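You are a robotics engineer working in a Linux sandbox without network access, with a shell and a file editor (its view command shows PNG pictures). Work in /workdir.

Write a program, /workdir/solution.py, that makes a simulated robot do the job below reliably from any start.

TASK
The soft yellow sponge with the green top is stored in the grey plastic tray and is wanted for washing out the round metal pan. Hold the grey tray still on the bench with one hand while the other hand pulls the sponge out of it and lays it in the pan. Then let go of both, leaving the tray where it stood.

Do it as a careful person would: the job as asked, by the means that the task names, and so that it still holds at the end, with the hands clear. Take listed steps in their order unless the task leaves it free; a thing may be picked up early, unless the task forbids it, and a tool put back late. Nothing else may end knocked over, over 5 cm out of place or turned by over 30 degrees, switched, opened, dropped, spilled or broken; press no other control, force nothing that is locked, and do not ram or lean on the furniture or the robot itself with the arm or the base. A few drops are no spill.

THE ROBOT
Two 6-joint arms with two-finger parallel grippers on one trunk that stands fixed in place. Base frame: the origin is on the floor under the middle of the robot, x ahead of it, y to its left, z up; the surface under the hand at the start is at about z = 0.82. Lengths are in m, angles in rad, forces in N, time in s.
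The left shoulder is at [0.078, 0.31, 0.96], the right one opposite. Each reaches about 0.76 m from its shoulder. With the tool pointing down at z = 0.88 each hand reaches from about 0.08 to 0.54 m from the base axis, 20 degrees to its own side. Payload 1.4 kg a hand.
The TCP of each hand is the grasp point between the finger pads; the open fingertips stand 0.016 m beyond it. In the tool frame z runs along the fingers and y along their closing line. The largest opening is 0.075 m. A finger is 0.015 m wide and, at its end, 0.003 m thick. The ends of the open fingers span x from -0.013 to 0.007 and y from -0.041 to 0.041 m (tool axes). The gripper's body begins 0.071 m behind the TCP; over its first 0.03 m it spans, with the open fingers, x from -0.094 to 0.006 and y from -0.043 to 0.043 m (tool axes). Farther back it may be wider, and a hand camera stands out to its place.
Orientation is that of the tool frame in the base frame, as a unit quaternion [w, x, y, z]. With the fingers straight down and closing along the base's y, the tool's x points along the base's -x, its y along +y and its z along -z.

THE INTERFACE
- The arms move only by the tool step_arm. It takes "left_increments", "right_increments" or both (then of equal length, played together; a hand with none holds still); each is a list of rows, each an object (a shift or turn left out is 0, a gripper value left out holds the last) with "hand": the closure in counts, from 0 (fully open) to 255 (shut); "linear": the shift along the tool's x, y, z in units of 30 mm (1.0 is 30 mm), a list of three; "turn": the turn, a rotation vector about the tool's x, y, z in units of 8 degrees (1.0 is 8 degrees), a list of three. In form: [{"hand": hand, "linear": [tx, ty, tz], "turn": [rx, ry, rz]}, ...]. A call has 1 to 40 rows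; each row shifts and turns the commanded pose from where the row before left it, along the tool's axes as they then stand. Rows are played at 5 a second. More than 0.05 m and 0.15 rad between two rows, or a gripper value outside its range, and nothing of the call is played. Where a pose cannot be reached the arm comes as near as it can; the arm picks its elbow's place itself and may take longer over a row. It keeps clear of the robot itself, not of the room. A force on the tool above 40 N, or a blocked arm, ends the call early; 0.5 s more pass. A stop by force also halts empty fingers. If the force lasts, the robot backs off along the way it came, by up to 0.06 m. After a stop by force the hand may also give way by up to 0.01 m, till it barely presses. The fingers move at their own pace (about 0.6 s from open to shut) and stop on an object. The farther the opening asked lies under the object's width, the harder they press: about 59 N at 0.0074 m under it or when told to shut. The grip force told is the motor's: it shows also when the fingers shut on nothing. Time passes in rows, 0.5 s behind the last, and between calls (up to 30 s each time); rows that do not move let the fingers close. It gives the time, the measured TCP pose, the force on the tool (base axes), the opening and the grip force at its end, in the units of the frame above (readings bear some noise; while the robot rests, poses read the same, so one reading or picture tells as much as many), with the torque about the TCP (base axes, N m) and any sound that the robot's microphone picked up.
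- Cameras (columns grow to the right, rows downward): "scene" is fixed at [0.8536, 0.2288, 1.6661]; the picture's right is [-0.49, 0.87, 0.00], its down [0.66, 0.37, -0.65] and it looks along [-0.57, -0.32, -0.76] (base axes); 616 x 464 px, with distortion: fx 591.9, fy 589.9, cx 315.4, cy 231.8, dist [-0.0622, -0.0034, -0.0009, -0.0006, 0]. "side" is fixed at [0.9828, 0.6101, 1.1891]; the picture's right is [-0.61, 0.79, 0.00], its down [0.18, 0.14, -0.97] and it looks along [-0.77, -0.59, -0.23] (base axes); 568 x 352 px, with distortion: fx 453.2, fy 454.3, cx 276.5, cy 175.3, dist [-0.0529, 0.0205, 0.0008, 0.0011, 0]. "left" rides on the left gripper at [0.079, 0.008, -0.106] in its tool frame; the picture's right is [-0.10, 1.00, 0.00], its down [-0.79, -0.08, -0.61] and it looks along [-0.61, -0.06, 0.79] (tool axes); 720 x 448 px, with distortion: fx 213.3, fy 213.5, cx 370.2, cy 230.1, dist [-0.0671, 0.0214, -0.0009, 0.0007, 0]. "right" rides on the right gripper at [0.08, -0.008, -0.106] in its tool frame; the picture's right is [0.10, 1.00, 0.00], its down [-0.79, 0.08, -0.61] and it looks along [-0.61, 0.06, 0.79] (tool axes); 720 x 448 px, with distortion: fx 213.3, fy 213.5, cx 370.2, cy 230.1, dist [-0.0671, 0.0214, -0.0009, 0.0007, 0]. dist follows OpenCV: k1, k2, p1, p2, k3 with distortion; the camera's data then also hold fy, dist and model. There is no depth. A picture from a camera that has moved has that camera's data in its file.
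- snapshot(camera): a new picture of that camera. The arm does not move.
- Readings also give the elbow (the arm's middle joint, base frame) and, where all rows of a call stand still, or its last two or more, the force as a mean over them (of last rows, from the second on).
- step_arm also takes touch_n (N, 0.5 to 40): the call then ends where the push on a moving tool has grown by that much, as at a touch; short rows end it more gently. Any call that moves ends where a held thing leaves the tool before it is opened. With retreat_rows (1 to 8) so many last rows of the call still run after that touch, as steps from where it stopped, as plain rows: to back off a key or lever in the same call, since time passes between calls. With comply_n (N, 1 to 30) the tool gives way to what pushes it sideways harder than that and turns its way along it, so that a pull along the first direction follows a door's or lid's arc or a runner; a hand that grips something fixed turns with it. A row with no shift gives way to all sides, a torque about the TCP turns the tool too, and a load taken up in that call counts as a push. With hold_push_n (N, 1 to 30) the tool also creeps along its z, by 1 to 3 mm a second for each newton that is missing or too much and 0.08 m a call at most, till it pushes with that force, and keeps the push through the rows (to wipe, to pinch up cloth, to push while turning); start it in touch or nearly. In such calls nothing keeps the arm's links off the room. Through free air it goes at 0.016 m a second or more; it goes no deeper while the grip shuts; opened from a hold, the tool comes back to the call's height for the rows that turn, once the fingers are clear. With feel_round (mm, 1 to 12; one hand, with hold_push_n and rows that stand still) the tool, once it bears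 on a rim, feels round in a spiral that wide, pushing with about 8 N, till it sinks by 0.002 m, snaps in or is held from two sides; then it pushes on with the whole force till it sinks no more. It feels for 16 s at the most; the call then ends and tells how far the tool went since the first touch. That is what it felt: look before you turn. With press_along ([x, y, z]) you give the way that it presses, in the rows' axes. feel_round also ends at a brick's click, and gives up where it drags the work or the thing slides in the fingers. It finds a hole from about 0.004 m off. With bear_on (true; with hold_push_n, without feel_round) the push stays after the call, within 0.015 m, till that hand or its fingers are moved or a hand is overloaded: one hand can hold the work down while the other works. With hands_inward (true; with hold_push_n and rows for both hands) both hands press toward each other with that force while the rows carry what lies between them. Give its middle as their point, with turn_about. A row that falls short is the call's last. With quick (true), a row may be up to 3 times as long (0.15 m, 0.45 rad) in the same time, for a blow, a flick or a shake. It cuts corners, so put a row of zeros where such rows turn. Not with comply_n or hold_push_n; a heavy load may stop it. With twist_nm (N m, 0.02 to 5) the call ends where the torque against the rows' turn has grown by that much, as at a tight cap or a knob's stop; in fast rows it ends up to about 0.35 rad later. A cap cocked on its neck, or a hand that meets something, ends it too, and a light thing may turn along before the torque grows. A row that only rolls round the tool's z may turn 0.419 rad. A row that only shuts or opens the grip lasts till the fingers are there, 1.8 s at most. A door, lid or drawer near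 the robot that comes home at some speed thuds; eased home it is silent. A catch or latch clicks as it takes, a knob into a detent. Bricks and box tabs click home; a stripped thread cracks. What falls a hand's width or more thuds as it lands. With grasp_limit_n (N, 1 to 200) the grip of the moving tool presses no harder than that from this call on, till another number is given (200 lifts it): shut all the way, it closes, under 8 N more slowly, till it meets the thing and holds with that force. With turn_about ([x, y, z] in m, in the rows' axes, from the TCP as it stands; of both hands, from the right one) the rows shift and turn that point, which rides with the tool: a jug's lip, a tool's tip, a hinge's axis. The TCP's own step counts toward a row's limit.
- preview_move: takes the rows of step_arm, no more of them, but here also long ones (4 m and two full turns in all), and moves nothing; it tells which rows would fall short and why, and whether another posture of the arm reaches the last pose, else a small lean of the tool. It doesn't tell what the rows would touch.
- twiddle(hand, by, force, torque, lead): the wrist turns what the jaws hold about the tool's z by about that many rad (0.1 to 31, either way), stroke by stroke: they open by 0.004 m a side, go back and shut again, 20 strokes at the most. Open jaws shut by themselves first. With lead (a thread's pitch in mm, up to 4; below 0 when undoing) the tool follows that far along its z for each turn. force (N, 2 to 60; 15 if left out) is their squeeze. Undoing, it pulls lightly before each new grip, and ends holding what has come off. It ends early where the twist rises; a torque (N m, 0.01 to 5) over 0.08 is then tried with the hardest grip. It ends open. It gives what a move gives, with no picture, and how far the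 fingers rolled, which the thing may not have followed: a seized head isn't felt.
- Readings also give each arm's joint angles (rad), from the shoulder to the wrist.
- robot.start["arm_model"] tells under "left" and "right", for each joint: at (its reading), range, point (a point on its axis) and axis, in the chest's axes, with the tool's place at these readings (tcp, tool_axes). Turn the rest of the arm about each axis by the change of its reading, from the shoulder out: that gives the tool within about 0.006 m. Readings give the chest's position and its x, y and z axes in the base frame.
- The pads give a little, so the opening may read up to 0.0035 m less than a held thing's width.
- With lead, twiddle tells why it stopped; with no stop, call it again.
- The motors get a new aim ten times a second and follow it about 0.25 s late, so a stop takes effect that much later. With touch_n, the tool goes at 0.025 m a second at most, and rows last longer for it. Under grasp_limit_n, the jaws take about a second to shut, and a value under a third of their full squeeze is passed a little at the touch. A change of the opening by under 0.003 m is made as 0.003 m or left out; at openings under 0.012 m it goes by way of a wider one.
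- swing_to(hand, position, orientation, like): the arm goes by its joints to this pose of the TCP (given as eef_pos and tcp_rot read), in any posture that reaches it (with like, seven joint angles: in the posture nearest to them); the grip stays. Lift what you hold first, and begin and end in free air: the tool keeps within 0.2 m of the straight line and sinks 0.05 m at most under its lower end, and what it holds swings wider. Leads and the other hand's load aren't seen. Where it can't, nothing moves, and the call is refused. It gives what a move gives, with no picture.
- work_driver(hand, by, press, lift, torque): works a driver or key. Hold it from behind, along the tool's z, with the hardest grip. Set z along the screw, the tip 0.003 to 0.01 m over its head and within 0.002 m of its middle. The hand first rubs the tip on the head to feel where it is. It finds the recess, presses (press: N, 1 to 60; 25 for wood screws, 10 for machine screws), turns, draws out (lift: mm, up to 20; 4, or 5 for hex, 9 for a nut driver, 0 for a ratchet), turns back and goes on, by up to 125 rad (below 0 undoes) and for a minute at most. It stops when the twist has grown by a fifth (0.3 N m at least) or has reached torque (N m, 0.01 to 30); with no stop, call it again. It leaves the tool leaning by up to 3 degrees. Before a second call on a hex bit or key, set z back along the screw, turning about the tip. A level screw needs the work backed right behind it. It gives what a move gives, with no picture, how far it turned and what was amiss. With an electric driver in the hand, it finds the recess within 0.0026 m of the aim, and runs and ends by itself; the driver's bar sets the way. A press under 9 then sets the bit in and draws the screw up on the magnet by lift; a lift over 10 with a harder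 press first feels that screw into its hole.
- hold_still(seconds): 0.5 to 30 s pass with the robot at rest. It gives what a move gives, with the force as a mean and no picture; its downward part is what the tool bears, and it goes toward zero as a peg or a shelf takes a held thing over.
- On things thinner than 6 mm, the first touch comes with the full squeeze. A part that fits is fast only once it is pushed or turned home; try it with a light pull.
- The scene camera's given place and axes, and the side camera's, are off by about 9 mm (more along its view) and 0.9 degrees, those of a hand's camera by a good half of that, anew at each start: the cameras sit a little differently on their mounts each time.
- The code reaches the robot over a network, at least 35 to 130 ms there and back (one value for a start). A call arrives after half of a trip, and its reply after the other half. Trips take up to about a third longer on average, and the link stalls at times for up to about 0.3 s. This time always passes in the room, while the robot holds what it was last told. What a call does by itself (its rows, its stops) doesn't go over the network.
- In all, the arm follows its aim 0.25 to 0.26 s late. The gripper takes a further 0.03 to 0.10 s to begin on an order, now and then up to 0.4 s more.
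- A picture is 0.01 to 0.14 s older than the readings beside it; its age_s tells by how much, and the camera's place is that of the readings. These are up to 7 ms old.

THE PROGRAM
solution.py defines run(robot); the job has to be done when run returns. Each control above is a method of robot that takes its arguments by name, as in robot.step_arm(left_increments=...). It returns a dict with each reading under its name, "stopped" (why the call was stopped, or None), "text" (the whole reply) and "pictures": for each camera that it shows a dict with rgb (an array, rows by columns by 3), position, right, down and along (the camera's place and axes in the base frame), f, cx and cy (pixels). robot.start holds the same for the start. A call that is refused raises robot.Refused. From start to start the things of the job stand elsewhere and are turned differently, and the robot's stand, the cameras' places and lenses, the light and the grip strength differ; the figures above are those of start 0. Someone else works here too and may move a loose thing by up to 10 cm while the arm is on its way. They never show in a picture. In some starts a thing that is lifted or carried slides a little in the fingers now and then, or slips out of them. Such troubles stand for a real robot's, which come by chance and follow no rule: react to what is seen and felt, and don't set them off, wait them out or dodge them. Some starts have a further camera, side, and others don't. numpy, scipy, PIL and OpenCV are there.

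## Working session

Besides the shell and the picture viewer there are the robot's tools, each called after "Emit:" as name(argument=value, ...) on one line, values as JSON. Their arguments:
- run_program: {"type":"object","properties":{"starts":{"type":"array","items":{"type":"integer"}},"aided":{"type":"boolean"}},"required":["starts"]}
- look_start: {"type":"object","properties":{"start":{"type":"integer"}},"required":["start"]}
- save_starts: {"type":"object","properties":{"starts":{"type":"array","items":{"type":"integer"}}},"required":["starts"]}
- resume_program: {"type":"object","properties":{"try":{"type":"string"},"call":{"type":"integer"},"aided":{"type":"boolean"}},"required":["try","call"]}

Start 0 reads:
clock: 0.0
left_eef_pos: [0.2748, 0.4452, 1.0141]
left_tcp_rot: [0.0, -0.002, 1.0, 0.006]
left_contact_force: [-0.4, 0.0, -0.2]
left_moment: [0.05, 0.04, -0.01]
left_grip_width: 0.075
left_grip_force: 0.1
left_joint angles: [-0.506, 0.096, 0.0, 1.59, 1.452, 1.581, -0.504]
left_elbow: [0.1, 0.322, 1.2229]
right_eef_pos: [0.3039, -0.1469, 1.0197]
right_tcp_rot: [0.011, 0.001, 1.0, 0.003]
right_contact_force: [1.6, 1.1, -0.1]
right_moment: [-0.03, 0.0, -0.02]
right_grip_width: 0.075
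right_grip_force: 0.0
right_joint angles: [0.492, 0.197, 0.0, 1.445, 1.475, 1.578, 0.492]
right_elbow: [0.123, -0.266, 1.2191]
chest position: [-0.0001, -0.0, 0.9599]
chest axes: [[1.0, -0.0002, 0.0], [0.0002, 1.0, 0.0], [0.0, 0.0, 1.0]]
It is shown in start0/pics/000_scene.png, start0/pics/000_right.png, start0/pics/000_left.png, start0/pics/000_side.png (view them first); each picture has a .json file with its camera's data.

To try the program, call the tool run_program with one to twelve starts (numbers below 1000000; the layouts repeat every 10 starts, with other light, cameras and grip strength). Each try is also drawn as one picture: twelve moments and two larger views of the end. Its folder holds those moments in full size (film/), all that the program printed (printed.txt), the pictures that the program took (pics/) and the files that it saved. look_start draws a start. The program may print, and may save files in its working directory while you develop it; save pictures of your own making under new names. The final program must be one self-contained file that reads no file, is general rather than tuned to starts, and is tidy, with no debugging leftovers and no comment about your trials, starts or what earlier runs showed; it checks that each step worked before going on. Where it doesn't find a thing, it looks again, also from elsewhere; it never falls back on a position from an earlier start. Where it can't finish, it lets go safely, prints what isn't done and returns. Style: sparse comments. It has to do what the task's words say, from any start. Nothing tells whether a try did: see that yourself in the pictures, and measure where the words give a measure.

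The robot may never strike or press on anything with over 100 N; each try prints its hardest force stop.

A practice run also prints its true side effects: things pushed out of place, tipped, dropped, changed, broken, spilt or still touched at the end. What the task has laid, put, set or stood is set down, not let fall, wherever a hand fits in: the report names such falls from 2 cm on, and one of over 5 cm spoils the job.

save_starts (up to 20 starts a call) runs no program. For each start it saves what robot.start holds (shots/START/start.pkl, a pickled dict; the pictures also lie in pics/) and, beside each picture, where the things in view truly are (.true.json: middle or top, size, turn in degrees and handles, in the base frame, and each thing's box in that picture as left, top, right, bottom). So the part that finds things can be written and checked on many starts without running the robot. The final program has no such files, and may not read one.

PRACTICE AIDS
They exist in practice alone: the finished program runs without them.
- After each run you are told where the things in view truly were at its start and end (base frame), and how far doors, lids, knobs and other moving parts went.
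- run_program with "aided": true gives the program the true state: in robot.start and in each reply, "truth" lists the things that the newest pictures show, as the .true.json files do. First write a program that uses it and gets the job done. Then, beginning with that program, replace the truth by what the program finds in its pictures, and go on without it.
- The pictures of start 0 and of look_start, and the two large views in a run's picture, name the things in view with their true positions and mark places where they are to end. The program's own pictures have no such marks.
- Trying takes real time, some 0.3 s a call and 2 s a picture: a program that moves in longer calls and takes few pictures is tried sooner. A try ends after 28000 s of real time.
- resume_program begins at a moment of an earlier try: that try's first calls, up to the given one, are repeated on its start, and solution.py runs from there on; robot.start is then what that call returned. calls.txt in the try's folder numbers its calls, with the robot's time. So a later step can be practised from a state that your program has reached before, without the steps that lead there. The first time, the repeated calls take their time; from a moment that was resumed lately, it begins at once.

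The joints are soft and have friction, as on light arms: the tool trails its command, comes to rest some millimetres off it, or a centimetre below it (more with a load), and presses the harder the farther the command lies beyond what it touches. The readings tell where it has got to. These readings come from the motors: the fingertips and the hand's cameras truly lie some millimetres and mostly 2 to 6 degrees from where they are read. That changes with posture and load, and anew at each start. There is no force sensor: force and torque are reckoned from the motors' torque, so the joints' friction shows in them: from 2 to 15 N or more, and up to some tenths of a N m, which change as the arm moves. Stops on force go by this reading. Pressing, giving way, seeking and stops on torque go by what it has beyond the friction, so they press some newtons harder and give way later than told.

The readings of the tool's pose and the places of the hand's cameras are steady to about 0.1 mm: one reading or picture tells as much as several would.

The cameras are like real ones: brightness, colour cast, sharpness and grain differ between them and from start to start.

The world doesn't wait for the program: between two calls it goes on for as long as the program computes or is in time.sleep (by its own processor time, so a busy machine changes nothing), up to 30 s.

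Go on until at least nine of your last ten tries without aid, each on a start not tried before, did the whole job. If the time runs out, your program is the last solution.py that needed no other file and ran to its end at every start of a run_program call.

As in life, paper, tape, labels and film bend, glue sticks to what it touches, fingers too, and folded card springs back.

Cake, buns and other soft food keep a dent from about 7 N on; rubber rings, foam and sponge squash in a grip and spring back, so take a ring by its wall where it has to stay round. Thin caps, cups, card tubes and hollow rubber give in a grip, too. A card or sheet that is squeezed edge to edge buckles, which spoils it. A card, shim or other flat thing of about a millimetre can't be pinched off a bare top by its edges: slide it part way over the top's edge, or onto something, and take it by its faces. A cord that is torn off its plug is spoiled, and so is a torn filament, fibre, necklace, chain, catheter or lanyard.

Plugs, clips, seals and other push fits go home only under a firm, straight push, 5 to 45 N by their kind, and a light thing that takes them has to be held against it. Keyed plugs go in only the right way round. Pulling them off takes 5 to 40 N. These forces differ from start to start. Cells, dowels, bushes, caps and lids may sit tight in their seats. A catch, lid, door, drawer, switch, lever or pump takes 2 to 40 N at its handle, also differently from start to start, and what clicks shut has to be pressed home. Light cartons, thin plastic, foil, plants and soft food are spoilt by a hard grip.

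```bash
cd /workdir; ls -laR . | head -50; cat start0/pics/*.json; nproc; python3 -c "import cv2,scipy,numpy;print(cv2.__version__,scipy.__version__,numpy.__version__)"
```

```text
.:
total 16
drwxr-xr-x  4 agent agent 4096 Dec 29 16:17 .
drwxr-xr-x 22 root  root  4096 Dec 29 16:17 ..
drwxr-xr-x  2 agent agent 4096 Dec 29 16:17 pics
drwxr-xr-x  3 agent agent 4096 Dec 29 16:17 start0

./pics:
total 8
drwxr-xr-x 2 agent agent 4096 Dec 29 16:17 .
drwxr-xr-x 4 agent agent 4096 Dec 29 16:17 ..

./start0:
total 12
drwxr-xr-x 3 agent agent 4096 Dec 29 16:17 .
drwxr-xr-x 4 agent agent 4096 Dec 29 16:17 ..
drwxr-xr-x 2 agent agent 4096 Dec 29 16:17 pics

./start0/pics:
total 1720
drwxr-xr-x 2 agent agent   4096 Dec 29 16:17 .
drwxr-xr-x 3 agent agent   4096 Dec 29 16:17 ..
-rw-r--r-- 1 agent agent    278 Jan  1  1970 000_left.json
-rw-r--r-- 1 agent agent 494635 Jan  1  1970 000_left.png
-rw-r--r-- 1 agent agent    277 Jan  1  1970 000_right.json
-rw-r--r-- 1 agent agent 492203 Jan  1  1970 000_right.png
-rw-r--r-- 1 agent agent    279 Jan  1  1970 000_scene.json
-rw-r--r-- 1 agent agent 434761 Jan  1  1970 000_scene.png
-rw-r--r-- 1 agent agent    276 Jan  1  1970 000_side.json
-rw-r--r-- 1 agent agent 306443 Jan  1  1970 000_side.png
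{"position": [0.1954, 0.4512, 1.1209], "right": [0.0936, 0.9955, 0.0123], "down": [0.7877, -0.0816, 0.6106], "along": [0.6089, -0.0476, -0.7918], "f": 213.3, "cx": 370.2, "cy": 230.1, "fy": 213.5, "dist": [-0.0671, 0.0214, -0.0009, 0.0007, 0], "model": "radial", "age_s": 0.093}{"position": [0.2224, -0.1562, 1.1238], "right": [-0.0971, 0.9952, 0.004], "down": [0.7725, 0.0729, 0.6309], "along": [0.6276, 0.0644, -0.7759], "f": 213.3, "cx": 370.2, "cy": 230.1, "fy": 213.5, "dist": [-0.0671, 0.0214, -0.0009, 0.0007, 0], "model": "radial", "age_s": 0.075}{"position": [0.8536, 0.2288, 1.6661], "right": [-0.4854, 0.8743, 0.0], "down": [0.6622, 0.3676, -0.6529], "along": [-0.5709, -0.3169, -0.7574], "f": 591.9, "cx": 315.4, "cy": 231.8, "fy": 589.9, "dist": [-0.0622, -0.0034, -0.0009, -0.0006, 0], "model": "radial", "age_s": 0.102}{"position": [0.9828, 0.6101, 1.1891], "right": [-0.6086, 0.7935, 0.0], "down": [0.1815, 0.1392, -0.9735], "along": [-0.7725, -0.5924, -0.2288], "f": 453.2, "cx": 276.5, "cy": 175.3, "fy": 454.3, "dist": [-0.0529, 0.0205, 0.0008, 0.0011, 0], "model": "radial", "age_s": 0.077}2
4.12.0 1.16.1 2.3.5
```

View /workdir/start0/pics/000_scene.png

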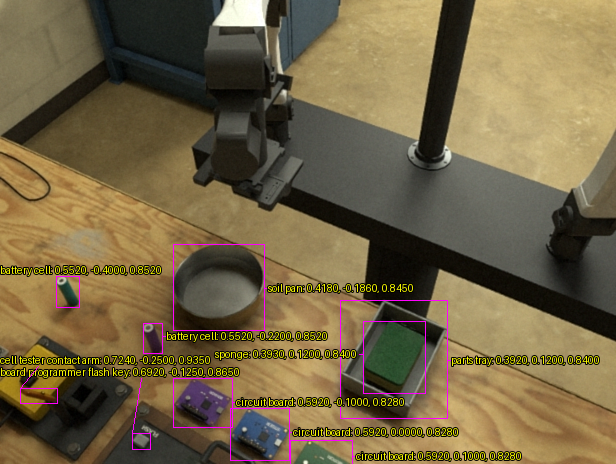

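View /workdir/start0/pics/000_right.png

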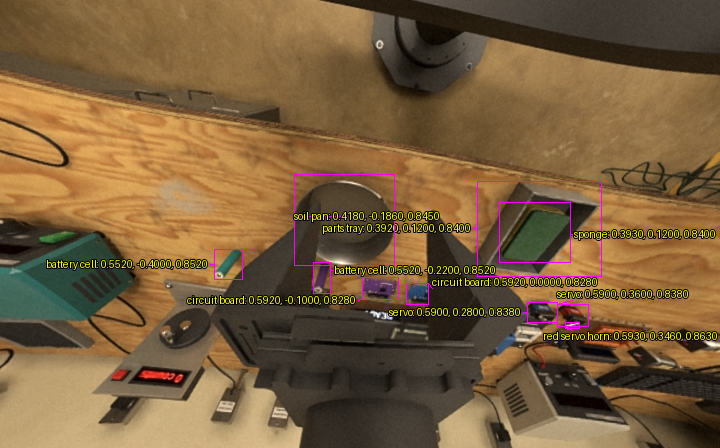

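View /workdir/start0/pics/000_left.png

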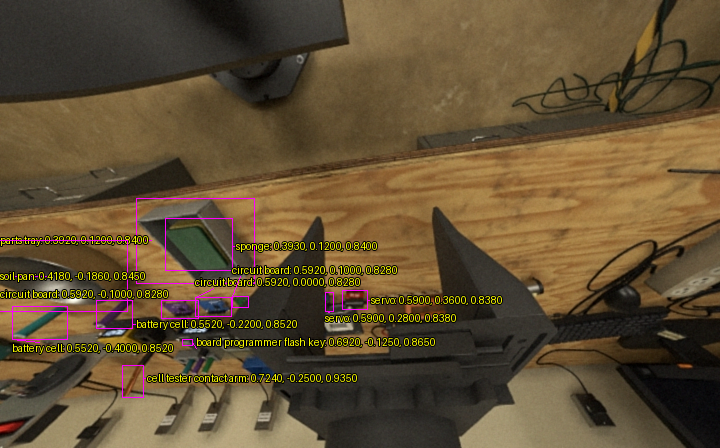

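View /workdir/start0/pics/000_side.png

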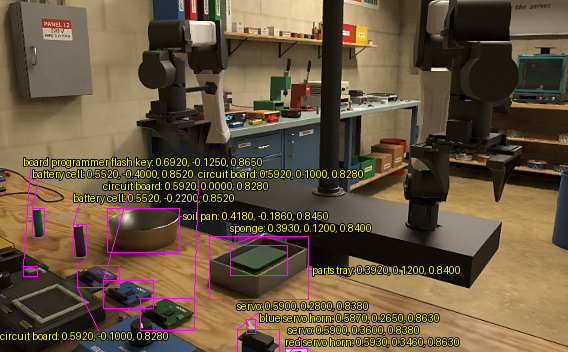

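Emit:
save_starts(starts=[0,1,2,3,4,5,6,7,8,9,10,11,12,13,14,15,16,17,18,19])

```text
shots/0: start.pkl, pics/000_scene.true.json, pics/000_right.true.json, pics/000_left.true.json, pics/000_side.true.json
shots/1: start.pkl, pics/000_scene.true.json, pics/000_right.true.json, pics/000_left.true.json, pics/000_side.true.json
shots/2: start.pkl, pics/000_scene.true.json, pics/000_right.true.json, pics/000_left.true.json, pics/000_side.true.json
shots/3: start.pkl, pics/000_scene.true.json, pics/000_right.true.json, pics/000_left.true.json, pics/000_side.true.json
shots/4: start.pkl, pics/000_scene.true.json, pics/000_right.true.json, pics/000_left.true.json, pics/000_side.true.json
shots/5: start.pkl, pics/000_scene.true.json, pics/000_right.true.json, pics/000_left.true.json, pics/000_side.true.json
shots/6: start.pkl, pics/000_scene.true.json, pics/000_right.true.json, pics/000_left.true.json, pics/000_side.true.json
shots/7: start.pkl, pics/000_scene.true.json, pics/000_right.true.json, pics/000_left.true.json, pics/000_side.true.json
shots/8: start.pkl, pics/000_scene.true.json, pics/000_right.true.json, pics/000_left.true.json, pics/000_side.true.json
shots/9: start.pkl, pics/000_scene.true.json, pics/000_right.true.json, pics/000_left.true.json, pics/000_side.true.json
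shots/10: start.pkl, pics/000_scene.true.json, pics/000_right.true.json, pics/000_left.true.json, pics/000_side.true.json
shots/11: start.pkl, pics/000_scene.true.json, pics/000_right.true.json, pics/000_left.true.json, pics/000_side.true.json
shots/12: start.pkl, pics/000_scene.true.json, pics/000_right.true.json, pics/000_left.true.json, pics/000_side.true.json
shots/13: start.pkl, pics/000_scene.true.json, pics/000_right.true.json, pics/000_left.true.json, pics/000_side.true.json
shots/14: start.pkl, pics/000_scene.true.json, pics/000_right.true.json, pics/000_left.true.json, pics/000_side.true.json
shots/15: start.pkl, pics/000_scene.true.json, pics/000_right.true.json, pics/000_left.true.json, pics/000_side.true.json
shots/16: start.pkl, pics/000_scene.true.json, pics/000_right.true.json, pics/000_left.true.json, pics/000_side.true.json
shots/17: start.pkl, pics/000_scene.true.json, pics/000_right.true.json, pics/000_left.true.json, pics/000_side.true.json
shots/18: start.pkl, pics/000_scene.true.json, pics/000_right.true.json, pics/000_left.true.json, pics/000_side.true.json
shots/19: start.pkl, pics/000_scene.true.json, pics/000_right.true.json, pics/000_left.true.json, pics/000_side.true.json
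```

```bash
cd /workdir; ls shots/0 shots/0/pics; cat shots/0/pics/000_scene.true.json; echo; python3 -c "
import pickle
s=pickle.load(open('shots/0/start.pkl','rb'))
for k,v in s.items():
    if k=='pictures':
        for c,p in v.items(): print(c,{kk:(vv if kk!='rgb' else vv.shape) for kk,vv in p.items()})
    else: print(k,':',v)
"
```

```text
shots/0:
pics
start.pkl

shots/0/pics:
000_left.json
000_left.png
000_left.true.json
000_right.json
000_right.png
000_right.true.json
000_scene.json
000_scene.png
000_scene.true.json
000_side.json
000_side.png
000_side.true.json
{"time_s": 0.0, "things": [{"name": "parts tray", "centre": [0.392, 0.12, 0.84], "size": [0.15, 0.11, 0.04], "yaw": 0.0, "tilt": 0, "foot_top_z": [0.82, 0.86], "box": [340, 300, 447, 418]}, {"name": "sponge", "centre": [0.393, 0.12, 0.84], "corners": [[0.437, 0.089, 0.853], [0.438, 0.149, 0.853], [0.348, 0.15, 0.827], [0.347, 0.09, 0.827]], "top_z": 0.856, "box": [363, 321, 425, 393]}, {"name": "soil pan", "centre": [0.418, -0.186, 0.845], "size": [0.15, 0.146, 0.05], "yaw": -18.0, "tilt": 0, "foot_top_z": [0.82, 0.87], "box": [173, 244, 264, 330]}, {"name": "battery cell", "centre": [0.552, -0.22, 0.852], "size": [0.018, 0.018, 0.065], "yaw": -70.0, "tilt": 0, "foot_top_z": [0.82, 0.885], "box": [143, 323, 162, 353]}, {"name": "circuit board", "centre": [0.592, -0.1, 0.828], "size": [0.07, 0.05, 0.016], "yaw": -89.0, "tilt": 0, "foot_top_z": [0.82, 0.836], "box": [173, 378, 232, 427]}, {"name": "red servo horn", "centre": [0.593, 0.346, 0.863], "moves": "turns", "axis": [0.0, 0.0, 1.0], "pivot": [0.589, 0.35, 0.86], "now": 50.0, "shut_open": [-80.0, 80.0]}, {"name": "servo", "centre": [0.59, 0.36, 0.838], "size": [0.054, 0.02, 0.037], "yaw": -96.0, "tilt": 0, "foot_top_z": [0.82, 0.857]}, {"name": "circuit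 board", "centre": [0.592, 0.0, 0.828], "size": [0.07, 0.05, 0.016], "yaw": -90.0, "tilt": 0, "foot_top_z": [0.82, 0.836], "box": [230, 408, 289, 460]}, {"name": "battery cell", "centre": [0.552, -0.4, 0.852], "size": [0.018, 0.018, 0.065], "yaw": -70.0, "tilt": 0, "foot_top_z": [0.82, 0.885], "box": [56, 276, 79, 307]}, {"name": "blue servo horn", "centre": [0.587, 0.265, 0.863], "moves": "turns", "axis": [0.0, 0.0, 1.0], "pivot": [0.591, 0.27, 0.86], "now": -40.0, "shut_open": [-80.0, 80.0]}, {"name": "servo", "centre": [0.59, 0.28, 0.838], "size": [0.054, 0.02, 0.037], "yaw": -86.0, "tilt": 0, "foot_top_z": [0.82, 0.857]}, {"name": "board programmer flash key", "centre": [0.692, -0.125, 0.865], "moves": "slides", "axis": [0.0, 0.0, -1.0], "now": -0.0, "shut_open": [0.0, 0.003], "box": [132, 433, 150, 449]}, {"name": "circuit board", "centre": [0.592, 0.1, 0.828], "size": [0.07, 0.05, 0.016], "yaw": -92.0, "tilt": 0, "foot_top_z": [0.82, 0.836], "box": [290, 440, 352, 474]}, {"name": "cell tester contact arm", "centre": [0.724, -0.25, 0.935], "handles": [[0.734, -0.25, 0.959]], "moves": "turns", "axis": [0.0, 1.0, 0.0], "pivot": [0.712, -0.25, 0.899], "now": 110.0, "shut_open": [0.0, 110.0], "box": [20, 388, 57, 403]}]}
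stopped : None
text : clock: 0.0
left_eef_pos: [0.2748, 0.4452, 1.0141]
left_tcp_rot: [0.0, -0.002, 1.0, 0.006]
left_contact_force: [-0.4, 0.0, -0.2]
left_moment: [0.05, 0.04, -0.01]
left_grip_width: 0.075
left_grip_force: 0.1
left_joint angles: [-0.506, 0.096, 0.0, 1.59, 1.452, 1.581, -0.504]
left_elbow: [0.1, 0.322, 1.2229]
right_eef_pos: [0.3039, -0.1469, 1.0197]
right_tcp_rot: [0.011, 0.001, 1.0, 0.003]
right_contact_force: [1.6, 1.1, -0.1]
right_moment: [-0.03, 0.0, -0.02]
right_grip_width: 0.075
right_grip_force: 0.0
right_joint angles: [0.492, 0.197, 0.0, 1.445, 1.475, 1.578, 0.492]
right_elbow: [0.123, -0.266, 1.2191]
chest position: [-0.0001, -0.0, 0.9599]
chest axes: [[1.0, -0.0002, 0.0], [0.0002, 1.0, 0.0], [0.0, 0.0, 1.0]]
clock : 0.0
left_eef_pos : [0.2748, 0.4452, 1.0141]
left_tcp_rot : [0.0, -0.002, 1.0, 0.006]
left_contact_force : [-0.4, 0.0, -0.2]
left_moment : [0.05, 0.04, -0.01]
left_grip_width : 0.075
left_grip_force : 0.1
left_joint angles : [-0.506, 0.096, 0.0, 1.59, 1.452, 1.581, -0.504]
left_elbow : [0.1, 0.322, 1.2229]
right_eef_pos : [0.3039, -0.1469, 1.0197]
right_tcp_rot : [0.011, 0.001, 1.0, 0.003]
right_contact_force : [1.6, 1.1, -0.1]
right_moment : [-0.03, 0.0, -0.02]
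right_grip_width : 0.075
right_grip_force : 0.0
right_joint angles : [0.492, 0.197, 0.0, 1.445, 1.475, 1.578, 0.492]
right_elbow : [0.123, -0.266, 1.2191]
chest position : [-0.0001, -0.0, 0.9599]
chest axes : [[1.0, -0.0002, 0.0], [0.0002, 1.0, 0.0], [0.0, 0.0, 1.0]]
scene {'position': array([0.8536, 0.2288, 1.6661]), 'right': array([-0.4854,  0.8743,  0.    ]), 'down': array([ 0.6622,  0.3676, -0.6529]), 'along': array([-0.5709, -0.3169, -0.7574]), 'f': 591.9, 'cx': 315.4, 'cy': 231.8, 'fy': 589.9, 'dist': array([-0.0622, -0.0034, -0.0009, -0.0006,  0.    ]), 'model': 'radial', 'age_s': 0.102, 'rgb': (464, 616, 3)}
right {'position': array([ 0.2224, -0.1562,  1.1238]), 'right': array([-0.0971,  0.9952,  0.004 ]), 'down': array([0.7725, 0.0729, 0.6309]), 'along': array([ 0.6276,  0.0644, -0.7759]), 'f': 213.3, 'cx': 370.2, 'cy': 230.1, 'fy': 213.5, 'dist': array([-0.0671,  0.0214, -0.0009,  0.0007,  0.    ]), 'model': 'radial', 'age_s': 0.075, 'rgb': (448, 720, 3)}
left {'position': array([0.1954, 0.4512, 1.1209]), 'right': array([0.0936, 0.9955, 0.0123]), 'down': array([ 0.7877, -0.0816,  0.6106]), 'along': array([ 0.6089, -0.0476, -0.7918]), 'f': 213.3, 'cx': 370.2, 'cy': 230.1, 'fy': 213.5, 'dist': array([-0.0671,  0.0214, -0.0009,  0.0007,  0.    ]), 'model': 'radial', 'age_s': 0.093, 'rgb': (448, 720, 3)}
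side {'position': array([0.9828, 0.6101, 1.1891]), 'right': array([-0.6086,  0.7935,  0.    ]), 'down': array([ 0.1815,  0.1392, -0.9735]), 'along': array([-0.7725, -0.5924, -0.2288]), 'f': 453.2, 'cx': 276.5, 'cy': 175.3, 'fy': 454.3, 'dist': array([-0.0529,  0.0205,  0.0008,  0.0011,  0.    ]), 'model': 'radial', 'age_s': 0.077, 'rgb': (352, 568, 3)}
arm_model : {'left': {'at': [-0.50667, 0.09564, 0.0, 1.58947, 1.45142, 1.58109, -0.5037], 'range': [[-2.58309, 3.01942], [-1.53589, 2.05949], [0.0, 0.0], [0.03491, 3.05433], [-1.53589, 1.53589], [0.03491, 3.10669], [-2.05949, 2.05949]], 'point': [[0.06, 0.3, -0.0409], [0.0775, 0.3097, 0.0], [0.0775, 0.3097, 0.0], [0.0996, 0.3219, 0.2628], [0.3184, 0.4433, 0.2945], [0.3532, 0.4627, 0.2206], [0.3187, 0.444, 0.1852]], 'axis': [[0.0, 0.0, -1.0], [-0.4852, 0.8744, 0.0], [0.0, 0.0, 0.0], [-0.4852, 0.8744, 0.0], [-0.4852, 0.8744, 0.0], [0.8744, 0.4852, 0.005], [0.0007, -0.0115, 0.9999]], 'slides': [False, False, False, False, False, False, False], 'tcp': [0.2746, 0.4453, 0.0542], 'tool_axes': [[-1.0, -0.0029, 0.0006], [-0.0029, 0.9999, 0.0115], [-0.0007, 0.0115, -0.9999]]}, 'right': {'at': [0.49148, 0.1974, 0.0, 1.44566, 1.47498, 1.57708, 0.49236], 'range': [[-2.58309, 3.01942], [-1.53589, 2.05949], [0.0, 0.0], [0.03491, 3.05433], [-1.53589, 1.53589], [0.03491, 3.10669], [-2.05949, 2.05949]], 'point': [[0.06, -0.3, -0.0409], [0.0776, -0.2905, 0.0], [0.0776, -0.2905, 0.0], [0.1233, -0.2661, 0.2589], [0.3426, -0.1487, 0.301], [0.3789, -0.1293, 0.2279], [0.3449, -0.1478, 0.1917]], 'axis': [[0.0, 0.0, 1.0], [-0.4719, 0.8817, 0.0], [0.0, 0.0, 0.0], [-0.4719, 0.8817, 0.0], [-0.4719, 0.8817, 0.0], [-0.8814, -0.4717, -0.0234], [0.0235, 0.0056, -0.9997]], 'slides': [False, False, False, False, False, False, False], 'tcp': [0.304, -0.147,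 0.0597], 'tool_axes': [[-0.9997, 0.0011, -0.0235], [0.0009, 1.0, 0.0056], [0.0235, 0.0056, -0.9997]]}}
```

```bash
cd /workdir; python3 -c "
import json,pickle,glob
for i in range(20):
    s=pickle.load(open(f'shots/{i}/start.pkl','rb'))
    print(i,list(s['pictures']),s['left_eef_pos'],s['right_eef_pos'], s['pictures']['scene']['position'])
    seen={}
    for f in glob.glob(f'shots/{i}/pics/*.true.json'):
        t=json.load(open(f))
        L=t if isinstance(t,list) else t.get('things',t)
        for o in L:
            seen[o['name']+str(o.get('middle',o.get('top')))]=o
    for k,o in seen.items():
        if any(w in k for w in ('sponge','tray','pan')): print('   ',{a:b for a,b in o.items() if a!='box'})
"
```

```text
0 ['scene', 'right', 'left', 'side'] [0.2748, 0.4452, 1.0141] [0.3039, -0.1469, 1.0197] [0.8536 0.2288 1.6661]
    {'name': 'parts tray', 'centre': [0.392, 0.12, 0.84], 'size': [0.15, 0.11, 0.04], 'yaw': 0.0, 'tilt': 0, 'foot_top_z': [0.82, 0.86]}
    {'name': 'sponge', 'centre': [0.393, 0.12, 0.84], 'corners': [[0.437, 0.089, 0.853], [0.438, 0.149, 0.853], [0.348, 0.15, 0.827], [0.347, 0.09, 0.827]], 'top_z': 0.856}
    {'name': 'soil pan', 'centre': [0.418, -0.186, 0.845], 'size': [0.15, 0.146, 0.05], 'yaw': -18.0, 'tilt': 0, 'foot_top_z': [0.82, 0.87]}
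1 ['scene', 'right', 'left', 'side'] [0.3, 0.4039, 1.0109] [0.3175, -0.2326, 1.0164] [0.7187 0.6397 1.4983]
    {'name': 'parts tray', 'centre': [0.452, 0.07, 0.84], 'size': [0.15, 0.11, 0.04], 'yaw': 0.0, 'tilt': 0, 'foot_top_z': [0.82, 0.86]}
    {'name': 'sponge', 'centre': [0.453, 0.07, 0.84], 'corners': [[0.497, 0.039, 0.853], [0.498, 0.099, 0.853], [0.408, 0.1, 0.827], [0.407, 0.04, 0.827]], 'top_z': 0.856}
    {'name': 'soil pan', 'centre': [0.432, -0.317, 0.845], 'size': [0.15, 0.146, 0.05], 'yaw': 1.0, 'tilt': 0, 'foot_top_z': [0.82, 0.87]}
2 ['scene', 'right', 'left', 'side'] [0.2746, 0.4454, 1.0149] [0.3063, -0.1348, 1.0167] [ 0.8199 -0.1484  1.6367]
    {'name': 'parts tray', 'centre': [0.397, 0.07, 0.84], 'size': [0.15, 0.11, 0.04], 'yaw': 0.0, 'tilt': 0, 'foot_top_z': [0.82, 0.86]}
    {'name': 'sponge', 'centre': [0.398, 0.07, 0.84], 'corners': [[0.442, 0.039, 0.853], [0.443, 0.099, 0.853], [0.353, 0.1, 0.827], [0.352, 0.04, 0.827]], 'top_z': 0.856}
    {'name': 'soil pan', 'centre': [0.4, -0.136, 0.845], 'size': [0.15, 0.146, 0.05], 'yaw': 137.0, 'tilt': 0, 'foot_top_z': [0.82, 0.87]}
3 ['scene', 'right', 'left', 'side'] [0.2761, 0.4438, 1.0133] [0.2885, -0.1644, 1.0158] [ 0.6319 -0.4485  1.5788]
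    {'name': 'parts tray', 'centre': [0.43, 0.103, 0.84], 'size': [0.15, 0.11, 0.04], 'yaw': 0.0, 'tilt': 0, 'foot_top_z': [0.82, 0.86]}
    {'name': 'sponge', 'centre': [0.431, 0.103, 0.84], 'corners': [[0.475, 0.072, 0.853], [0.476, 0.132, 0.853], [0.386, 0.133, 0.827], [0.385, 0.073, 0.827]], 'top_z': 0.856}
    {'name': 'soil pan', 'centre': [0.401, -0.177, 0.845], 'size': [0.15, 0.146, 0.05], 'yaw': 103.0, 'tilt': 0, 'foot_top_z': [0.82, 0.87]}
4 ['scene', 'right', 'left', 'side'] [0.2906, 0.4207, 1.0136] [0.3148, -0.2383, 1.0164] [0.8626 0.411  1.5955]
    {'name': 'parts tray', 'centre': [0.384, 0.02, 0.84], 'size': [0.15, 0.11, 0.04], 'yaw': 0.0, 'tilt': 0, 'foot_top_z': [0.82, 0.86]}
    {'name': 'sponge', 'centre': [0.384, 0.02, 0.84], 'corners': [[0.429, -0.011, 0.853], [0.43, 0.049, 0.853], [0.34, 0.05, 0.827], [0.339, -0.01, 0.827]], 'top_z': 0.856}
    {'name': 'soil pan', 'centre': [0.442, -0.183, 0.845], 'size': [0.15, 0.146, 0.05], 'yaw': -119.0, 'tilt': 0, 'foot_top_z': [0.82, 0.87]}
5 ['scene', 'right', 'left', 'side'] [0.2751, 0.4464, 1.0133] [0.3029, -0.1432, 1.0167] [ 0.9277 -0.5277  1.8195]
    {'name': 'parts tray', 'centre': [0.377, 0.12, 0.84], 'size': [0.15, 0.11, 0.04], 'yaw': 0.0, 'tilt': 0, 'foot_top_z': [0.82, 0.86]}
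    {'name': 'sponge', 'centre': [0.378, 0.12, 0.84], 'corners': [[0.422, 0.089, 0.853], [0.423, 0.149, 0.853], [0.333, 0.15, 0.827], [0.332, 0.09, 0.827]], 'top_z': 0.856}
    {'name': 'soil pan', 'centre': [0.393, -0.18, 0.845], 'size': [0.15, 0.146, 0.05], 'yaw': 80.0, 'tilt': 0, 'foot_top_z': [0.82, 0.87]}
6 ['scene', 'right', 'left', 'side'] [0.2858, 0.4282, 1.014] [0.2816, -0.1742, 1.0161] [0.9156 0.1623 1.6574]
    {'name': 'parts tray', 'centre': [0.431, 0.07, 0.84], 'size': [0.15, 0.11, 0.04], 'yaw': 0.0, 'tilt': 0, 'foot_top_z': [0.82, 0.86]}
    {'name': 'sponge', 'centre': [0.432, 0.07, 0.84], 'corners': [[0.476, 0.039, 0.853], [0.477, 0.099, 0.853], [0.387, 0.1, 0.827], [0.386, 0.04, 0.827]], 'top_z': 0.856}
    {'name': 'soil pan', 'centre': [0.436, -0.21, 0.845], 'size': [0.15, 0.146, 0.05], 'yaw': 39.0, 'tilt': 0, 'foot_top_z': [0.82, 0.87]}
7 ['scene', 'right', 'left', 'side'] [0.2707, 0.0612, 1.0147] [0.2772, -0.1859, 1.0163] [ 0.9092 -0.2707  1.4406]
    {'name': 'parts tray', 'centre': [0.405, 0.02, 0.84], 'size': [0.15, 0.11, 0.04], 'yaw': 0.0, 'tilt': 0, 'foot_top_z': [0.82, 0.86]}
    {'name': 'sponge', 'centre': [0.405, 0.02, 0.84], 'corners': [[0.45, -0.011, 0.853], [0.451, 0.049, 0.853], [0.361, 0.05, 0.827], [0.36, -0.01, 0.827]], 'top_z': 0.856}
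    {'name': 'soil pan', 'centre': [0.421, -0.223, 0.845], 'size': [0.15, 0.146, 0.05], 'yaw': 119.0, 'tilt': 0, 'foot_top_z': [0.82, 0.87]}
8 ['scene', 'right', 'left', 'side'] [0.2964, 0.4067, 1.0121] [0.3006, -0.2551, 1.0164] [ 0.8344 -0.1108  1.6978]
    {'name': 'parts tray', 'centre': [0.377, 0.07, 0.84], 'size': [0.15, 0.11, 0.04], 'yaw': 0.0, 'tilt': 0, 'foot_top_z': [0.82, 0.86]}
    {'name': 'sponge', 'centre': [0.378, 0.07, 0.84], 'corners': [[0.422, 0.039, 0.853], [0.423, 0.099, 0.853], [0.333, 0.1, 0.827], [0.332, 0.04, 0.827]], 'top_z': 0.856}
    {'name': 'soil pan', 'centre': [0.417, -0.278, 0.845], 'size': [0.15, 0.146, 0.05], 'yaw': 18.0, 'tilt': 0, 'foot_top_z': [0.82, 0.87]}
9 ['scene', 'right', 'left', 'side'] [0.2914, 0.4196, 1.0146] [0.3164, -0.2349, 1.0162] [0.7769 0.4454 1.6509]
    {'name': 'parts tray', 'centre': [0.425, 0.07, 0.84], 'size': [0.15, 0.11, 0.04], 'yaw': 0.0, 'tilt': 0, 'foot_top_z': [0.82, 0.86]}
    {'name': 'sponge', 'centre': [0.426, 0.07, 0.84], 'corners': [[0.47, 0.039, 0.853], [0.471, 0.099, 0.853], [0.381, 0.1, 0.827], [0.38, 0.04, 0.827]], 'top_z': 0.856}
    {'name': 'soil pan', 'centre': [0.439, -0.245, 0.845], 'size': [0.15, 0.146, 0.05], 'yaw': -74.0, 'tilt': 0, 'foot_top_z': [0.82, 0.87]}
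10 ['scene', 'right', 'left', 'side'] [0.2754, 0.4456, 1.0146] [0.2925, -0.1647, 1.0166] [0.8016 0.3089 1.6826]
    {'name': 'parts tray', 'centre': [0.392, 0.12, 0.84], 'size': [0.15, 0.11, 0.04], 'yaw': 0.0, 'tilt': 0, 'foot_top_z': [0.82, 0.86]}
    {'name': 'sponge', 'centre': [0.393, 0.12, 0.84], 'corners': [[0.437, 0.089, 0.853], [0.438, 0.149, 0.853], [0.348, 0.15, 0.827], [0.347, 0.09, 0.827]], 'top_z': 0.856}
    {'name': 'soil pan', 'centre': [0.418, -0.186, 0.845], 'size': [0.15, 0.146, 0.05], 'yaw': -18.0, 'tilt': 0, 'foot_top_z': [0.82, 0.87]}
11 ['scene', 'right', 'left', 'side'] [0.3004, 0.4039, 1.0144] [0.2909, -0.2654, 1.0158] [0.8326 0.5677 1.4887]
    {'name': 'parts tray', 'centre': [0.452, 0.07, 0.84], 'size': [0.15, 0.11, 0.04], 'yaw': 0.0, 'tilt': 0, 'foot_top_z': [0.82, 0.86]}
    {'name': 'sponge', 'centre': [0.453, 0.07, 0.84], 'corners': [[0.497, 0.039, 0.853], [0.498, 0.099, 0.853], [0.408, 0.1, 0.827], [0.407, 0.04, 0.827]], 'top_z': 0.856}
    {'name': 'soil pan', 'centre': [0.432, -0.317, 0.845], 'size': [0.15, 0.146, 0.05], 'yaw': 1.0, 'tilt': 0, 'foot_top_z': [0.82, 0.87]}
12 ['scene', 'right', 'left', 'side'] [0.2755, 0.4461, 1.0146] [0.2818, -0.1774, 1.0164] [0.7457 0.3519 1.6895]
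    {'name': 'parts tray', 'centre': [0.397, 0.07, 0.84], 'size': [0.15, 0.11, 0.04], 'yaw': 0.0, 'tilt': 0, 'foot_top_z': [0.82, 0.86]}
    {'name': 'sponge', 'centre': [0.398, 0.07, 0.84], 'corners': [[0.442, 0.039, 0.853], [0.443, 0.099, 0.853], [0.353, 0.1, 0.827], [0.352, 0.04, 0.827]], 'top_z': 0.856}
    {'name': 'soil pan', 'centre': [0.4, -0.136, 0.845], 'size': [0.15, 0.146, 0.05], 'yaw': 137.0, 'tilt': 0, 'foot_top_z': [0.82, 0.87]}
13 ['scene', 'right', 'left', 'side'] [0.2765, 0.4444, 1.0139] [0.2937, -0.1548, 1.0156] [0.5289 0.5637 1.6691]
    {'name': 'parts tray', 'centre': [0.43, 0.103, 0.84], 'size': [0.15, 0.11, 0.04], 'yaw': 0.0, 'tilt': 0, 'foot_top_z': [0.82, 0.86]}
    {'name': 'sponge', 'centre': [0.431, 0.103, 0.84], 'corners': [[0.475, 0.072, 0.853], [0.476, 0.132, 0.853], [0.386, 0.133, 0.827], [0.385, 0.073, 0.827]], 'top_z': 0.856}
    {'name': 'soil pan', 'centre': [0.401, -0.177, 0.845], 'size': [0.15, 0.146, 0.05], 'yaw': 103.0, 'tilt': 0, 'foot_top_z': [0.82, 0.87]}
14 ['scene', 'right', 'left', 'side'] [0.3053, 0.2982, 1.0168] [0.2926, -0.1603, 1.0169] [ 0.8933 -0.3692  1.4619]
    {'name': 'parts tray', 'centre': [0.384, 0.02, 0.84], 'size': [0.15, 0.11, 0.04], 'yaw': 0.0, 'tilt': 0, 'foot_top_z': [0.82, 0.86]}
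    {'name': 'sponge', 'centre': [0.384, 0.02, 0.84], 'corners': [[0.429, -0.011, 0.853], [0.43, 0.049, 0.853], [0.34, 0.05, 0.827], [0.339, -0.01, 0.827]], 'top_z': 0.856}
    {'name': 'soil pan', 'centre': [0.442, -0.183, 0.845], 'size': [0.15, 0.146, 0.05], 'yaw': -119.0, 'tilt': 0, 'foot_top_z': [0.82, 0.87]}
15 ['scene', 'right', 'left', 'side'] [0.2734, 0.4452, 1.0131] [0.3008, -0.1476, 1.0166] [ 0.7092 -0.3539  1.6023]
    {'name': 'parts tray', 'centre': [0.377, 0.12, 0.84], 'size': [0.15, 0.11, 0.04], 'yaw': 0.0, 'tilt': 0, 'foot_top_z': [0.82, 0.86]}
    {'name': 'sponge', 'centre': [0.378, 0.12, 0.84], 'corners': [[0.422, 0.089, 0.853], [0.423, 0.149, 0.853], [0.333, 0.15, 0.827], [0.332, 0.09, 0.827]], 'top_z': 0.856}
    {'name': 'soil pan', 'centre': [0.393, -0.18, 0.845], 'size': [0.15, 0.146, 0.05], 'yaw': 80.0, 'tilt': 0, 'foot_top_z': [0.82, 0.87]}
16 ['scene', 'right', 'left', 'side'] [0.2846, 0.4275, 1.0139] [0.2785, -0.179, 1.0162] [1.0151 0.3771 1.469 ]
    {'name': 'parts tray', 'centre': [0.431, 0.07, 0.84], 'size': [0.15, 0.11, 0.04], 'yaw': 0.0, 'tilt': 0, 'foot_top_z': [0.82, 0.86]}
    {'name': 'sponge', 'centre': [0.432, 0.07, 0.84], 'corners': [[0.476, 0.039, 0.853], [0.477, 0.099, 0.853], [0.387, 0.1, 0.827], [0.386, 0.04, 0.827]], 'top_z': 0.856}
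    {'name': 'soil pan', 'centre': [0.436, -0.21, 0.845], 'size': [0.15, 0.146, 0.05], 'yaw': 39.0, 'tilt': 0, 'foot_top_z': [0.82, 0.87]}
17 ['scene', 'right', 'left', 'side'] [0.308, 0.3005, 1.0168] [0.2784, -0.184, 1.0166] [0.6939 0.5755 1.446 ]
    {'name': 'parts tray', 'centre': [0.405, 0.02, 0.84], 'size': [0.15, 0.11, 0.04], 'yaw': 0.0, 'tilt': 0, 'foot_top_z': [0.82, 0.86]}
    {'name': 'sponge', 'centre': [0.405, 0.02, 0.84], 'corners': [[0.45, -0.011, 0.853], [0.451, 0.049, 0.853], [0.361, 0.05, 0.827], [0.36, -0.01, 0.827]], 'top_z': 0.856}
    {'name': 'soil pan', 'centre': [0.421, -0.223, 0.845], 'size': [0.15, 0.146, 0.05], 'yaw': 119.0, 'tilt': 0, 'foot_top_z': [0.82, 0.87]}
18 ['scene', 'right', 'left', 'side'] [0.2975, 0.407, 1.0124] [0.3198, -0.2305, 1.0167] [ 0.9273 -0.3749  1.5153]
    {'name': 'parts tray', 'centre': [0.377, 0.07, 0.84], 'size': [0.15, 0.11, 0.04], 'yaw': 0.0, 'tilt': 0, 'foot_top_z': [0.82, 0.86]}
    {'name': 'sponge', 'centre': [0.378, 0.07, 0.84], 'corners': [[0.422, 0.039, 0.853], [0.423, 0.099, 0.853], [0.333, 0.1, 0.827], [0.332, 0.04, 0.827]], 'top_z': 0.856}
    {'name': 'soil pan', 'centre': [0.417, -0.278, 0.845], 'size': [0.15, 0.146, 0.05], 'yaw': 18.0, 'tilt': 0, 'foot_top_z': [0.82, 0.87]}
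19 ['scene', 'right', 'left', 'side'] [0.2915, 0.4199, 1.0149] [0.2818, -0.1775, 1.0159] [0.8022 0.3023 1.7044]
    {'name': 'parts tray', 'centre': [0.425, 0.07, 0.84], 'size': [0.15, 0.11, 0.04], 'yaw': 0.0, 'tilt': 0, 'foot_top_z': [0.82, 0.86]}
    {'name': 'sponge', 'centre': [0.426, 0.07, 0.84], 'corners': [[0.47, 0.039, 0.853], [0.471, 0.099, 0.853], [0.381, 0.1, 0.827], [0.38, 0.04, 0.827]], 'top_z': 0.856}
    {'name': 'soil pan', 'centre': [0.439, -0.245, 0.845], 'size': [0.15, 0.146, 0.05], 'yaw': -74.0, 'tilt': 0, 'foot_top_z': [0.82, 0.87]}
```

```bash
cd /workdir; mkdir -p tmp; cat > tmp/mont.py <<'E'
import pickle,cv2,numpy as np,sys
def mont(ims,cols,w,h):
    rows=(len(ims)+cols-1)//cols
    M=np.zeros((rows*h,cols*w,3),np.uint8)
    for i,im in enumerate(ims):
        s=min(w/im.shape[1],h/im.shape[0]); r=cv2.resize(im,None,fx=s,fy=s,interpolation=cv2.INTER_AREA if s<1 else cv2.INTER_CUBIC)
        M[(i//cols)*h:(i//cols)*h+r.shape[0],(i%cols)*w:(i%cols)*w+r.shape[1]]=r[:h,:w]
    return M
if __name__=='__main__':
    ims=[]
    for i in range(20):
        s=pickle.load(open(f'shots/{i}/start.pkl','rb'))
        im=s['pictures']['scene']['rgb'][...,::-1].copy()
        cv2.putText(im,str(i),(10,40),0,1.2,(0,0,255),2)
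        ims.append(im)
    cv2.imwrite('tmp/m1.png',mont(ims[:9],3,616,464))
    cv2.imwrite('tmp/m2.png',mont(ims[9:18],3,616,464))
E
python3 tmp/mont.py
```

```text
(no output)
```

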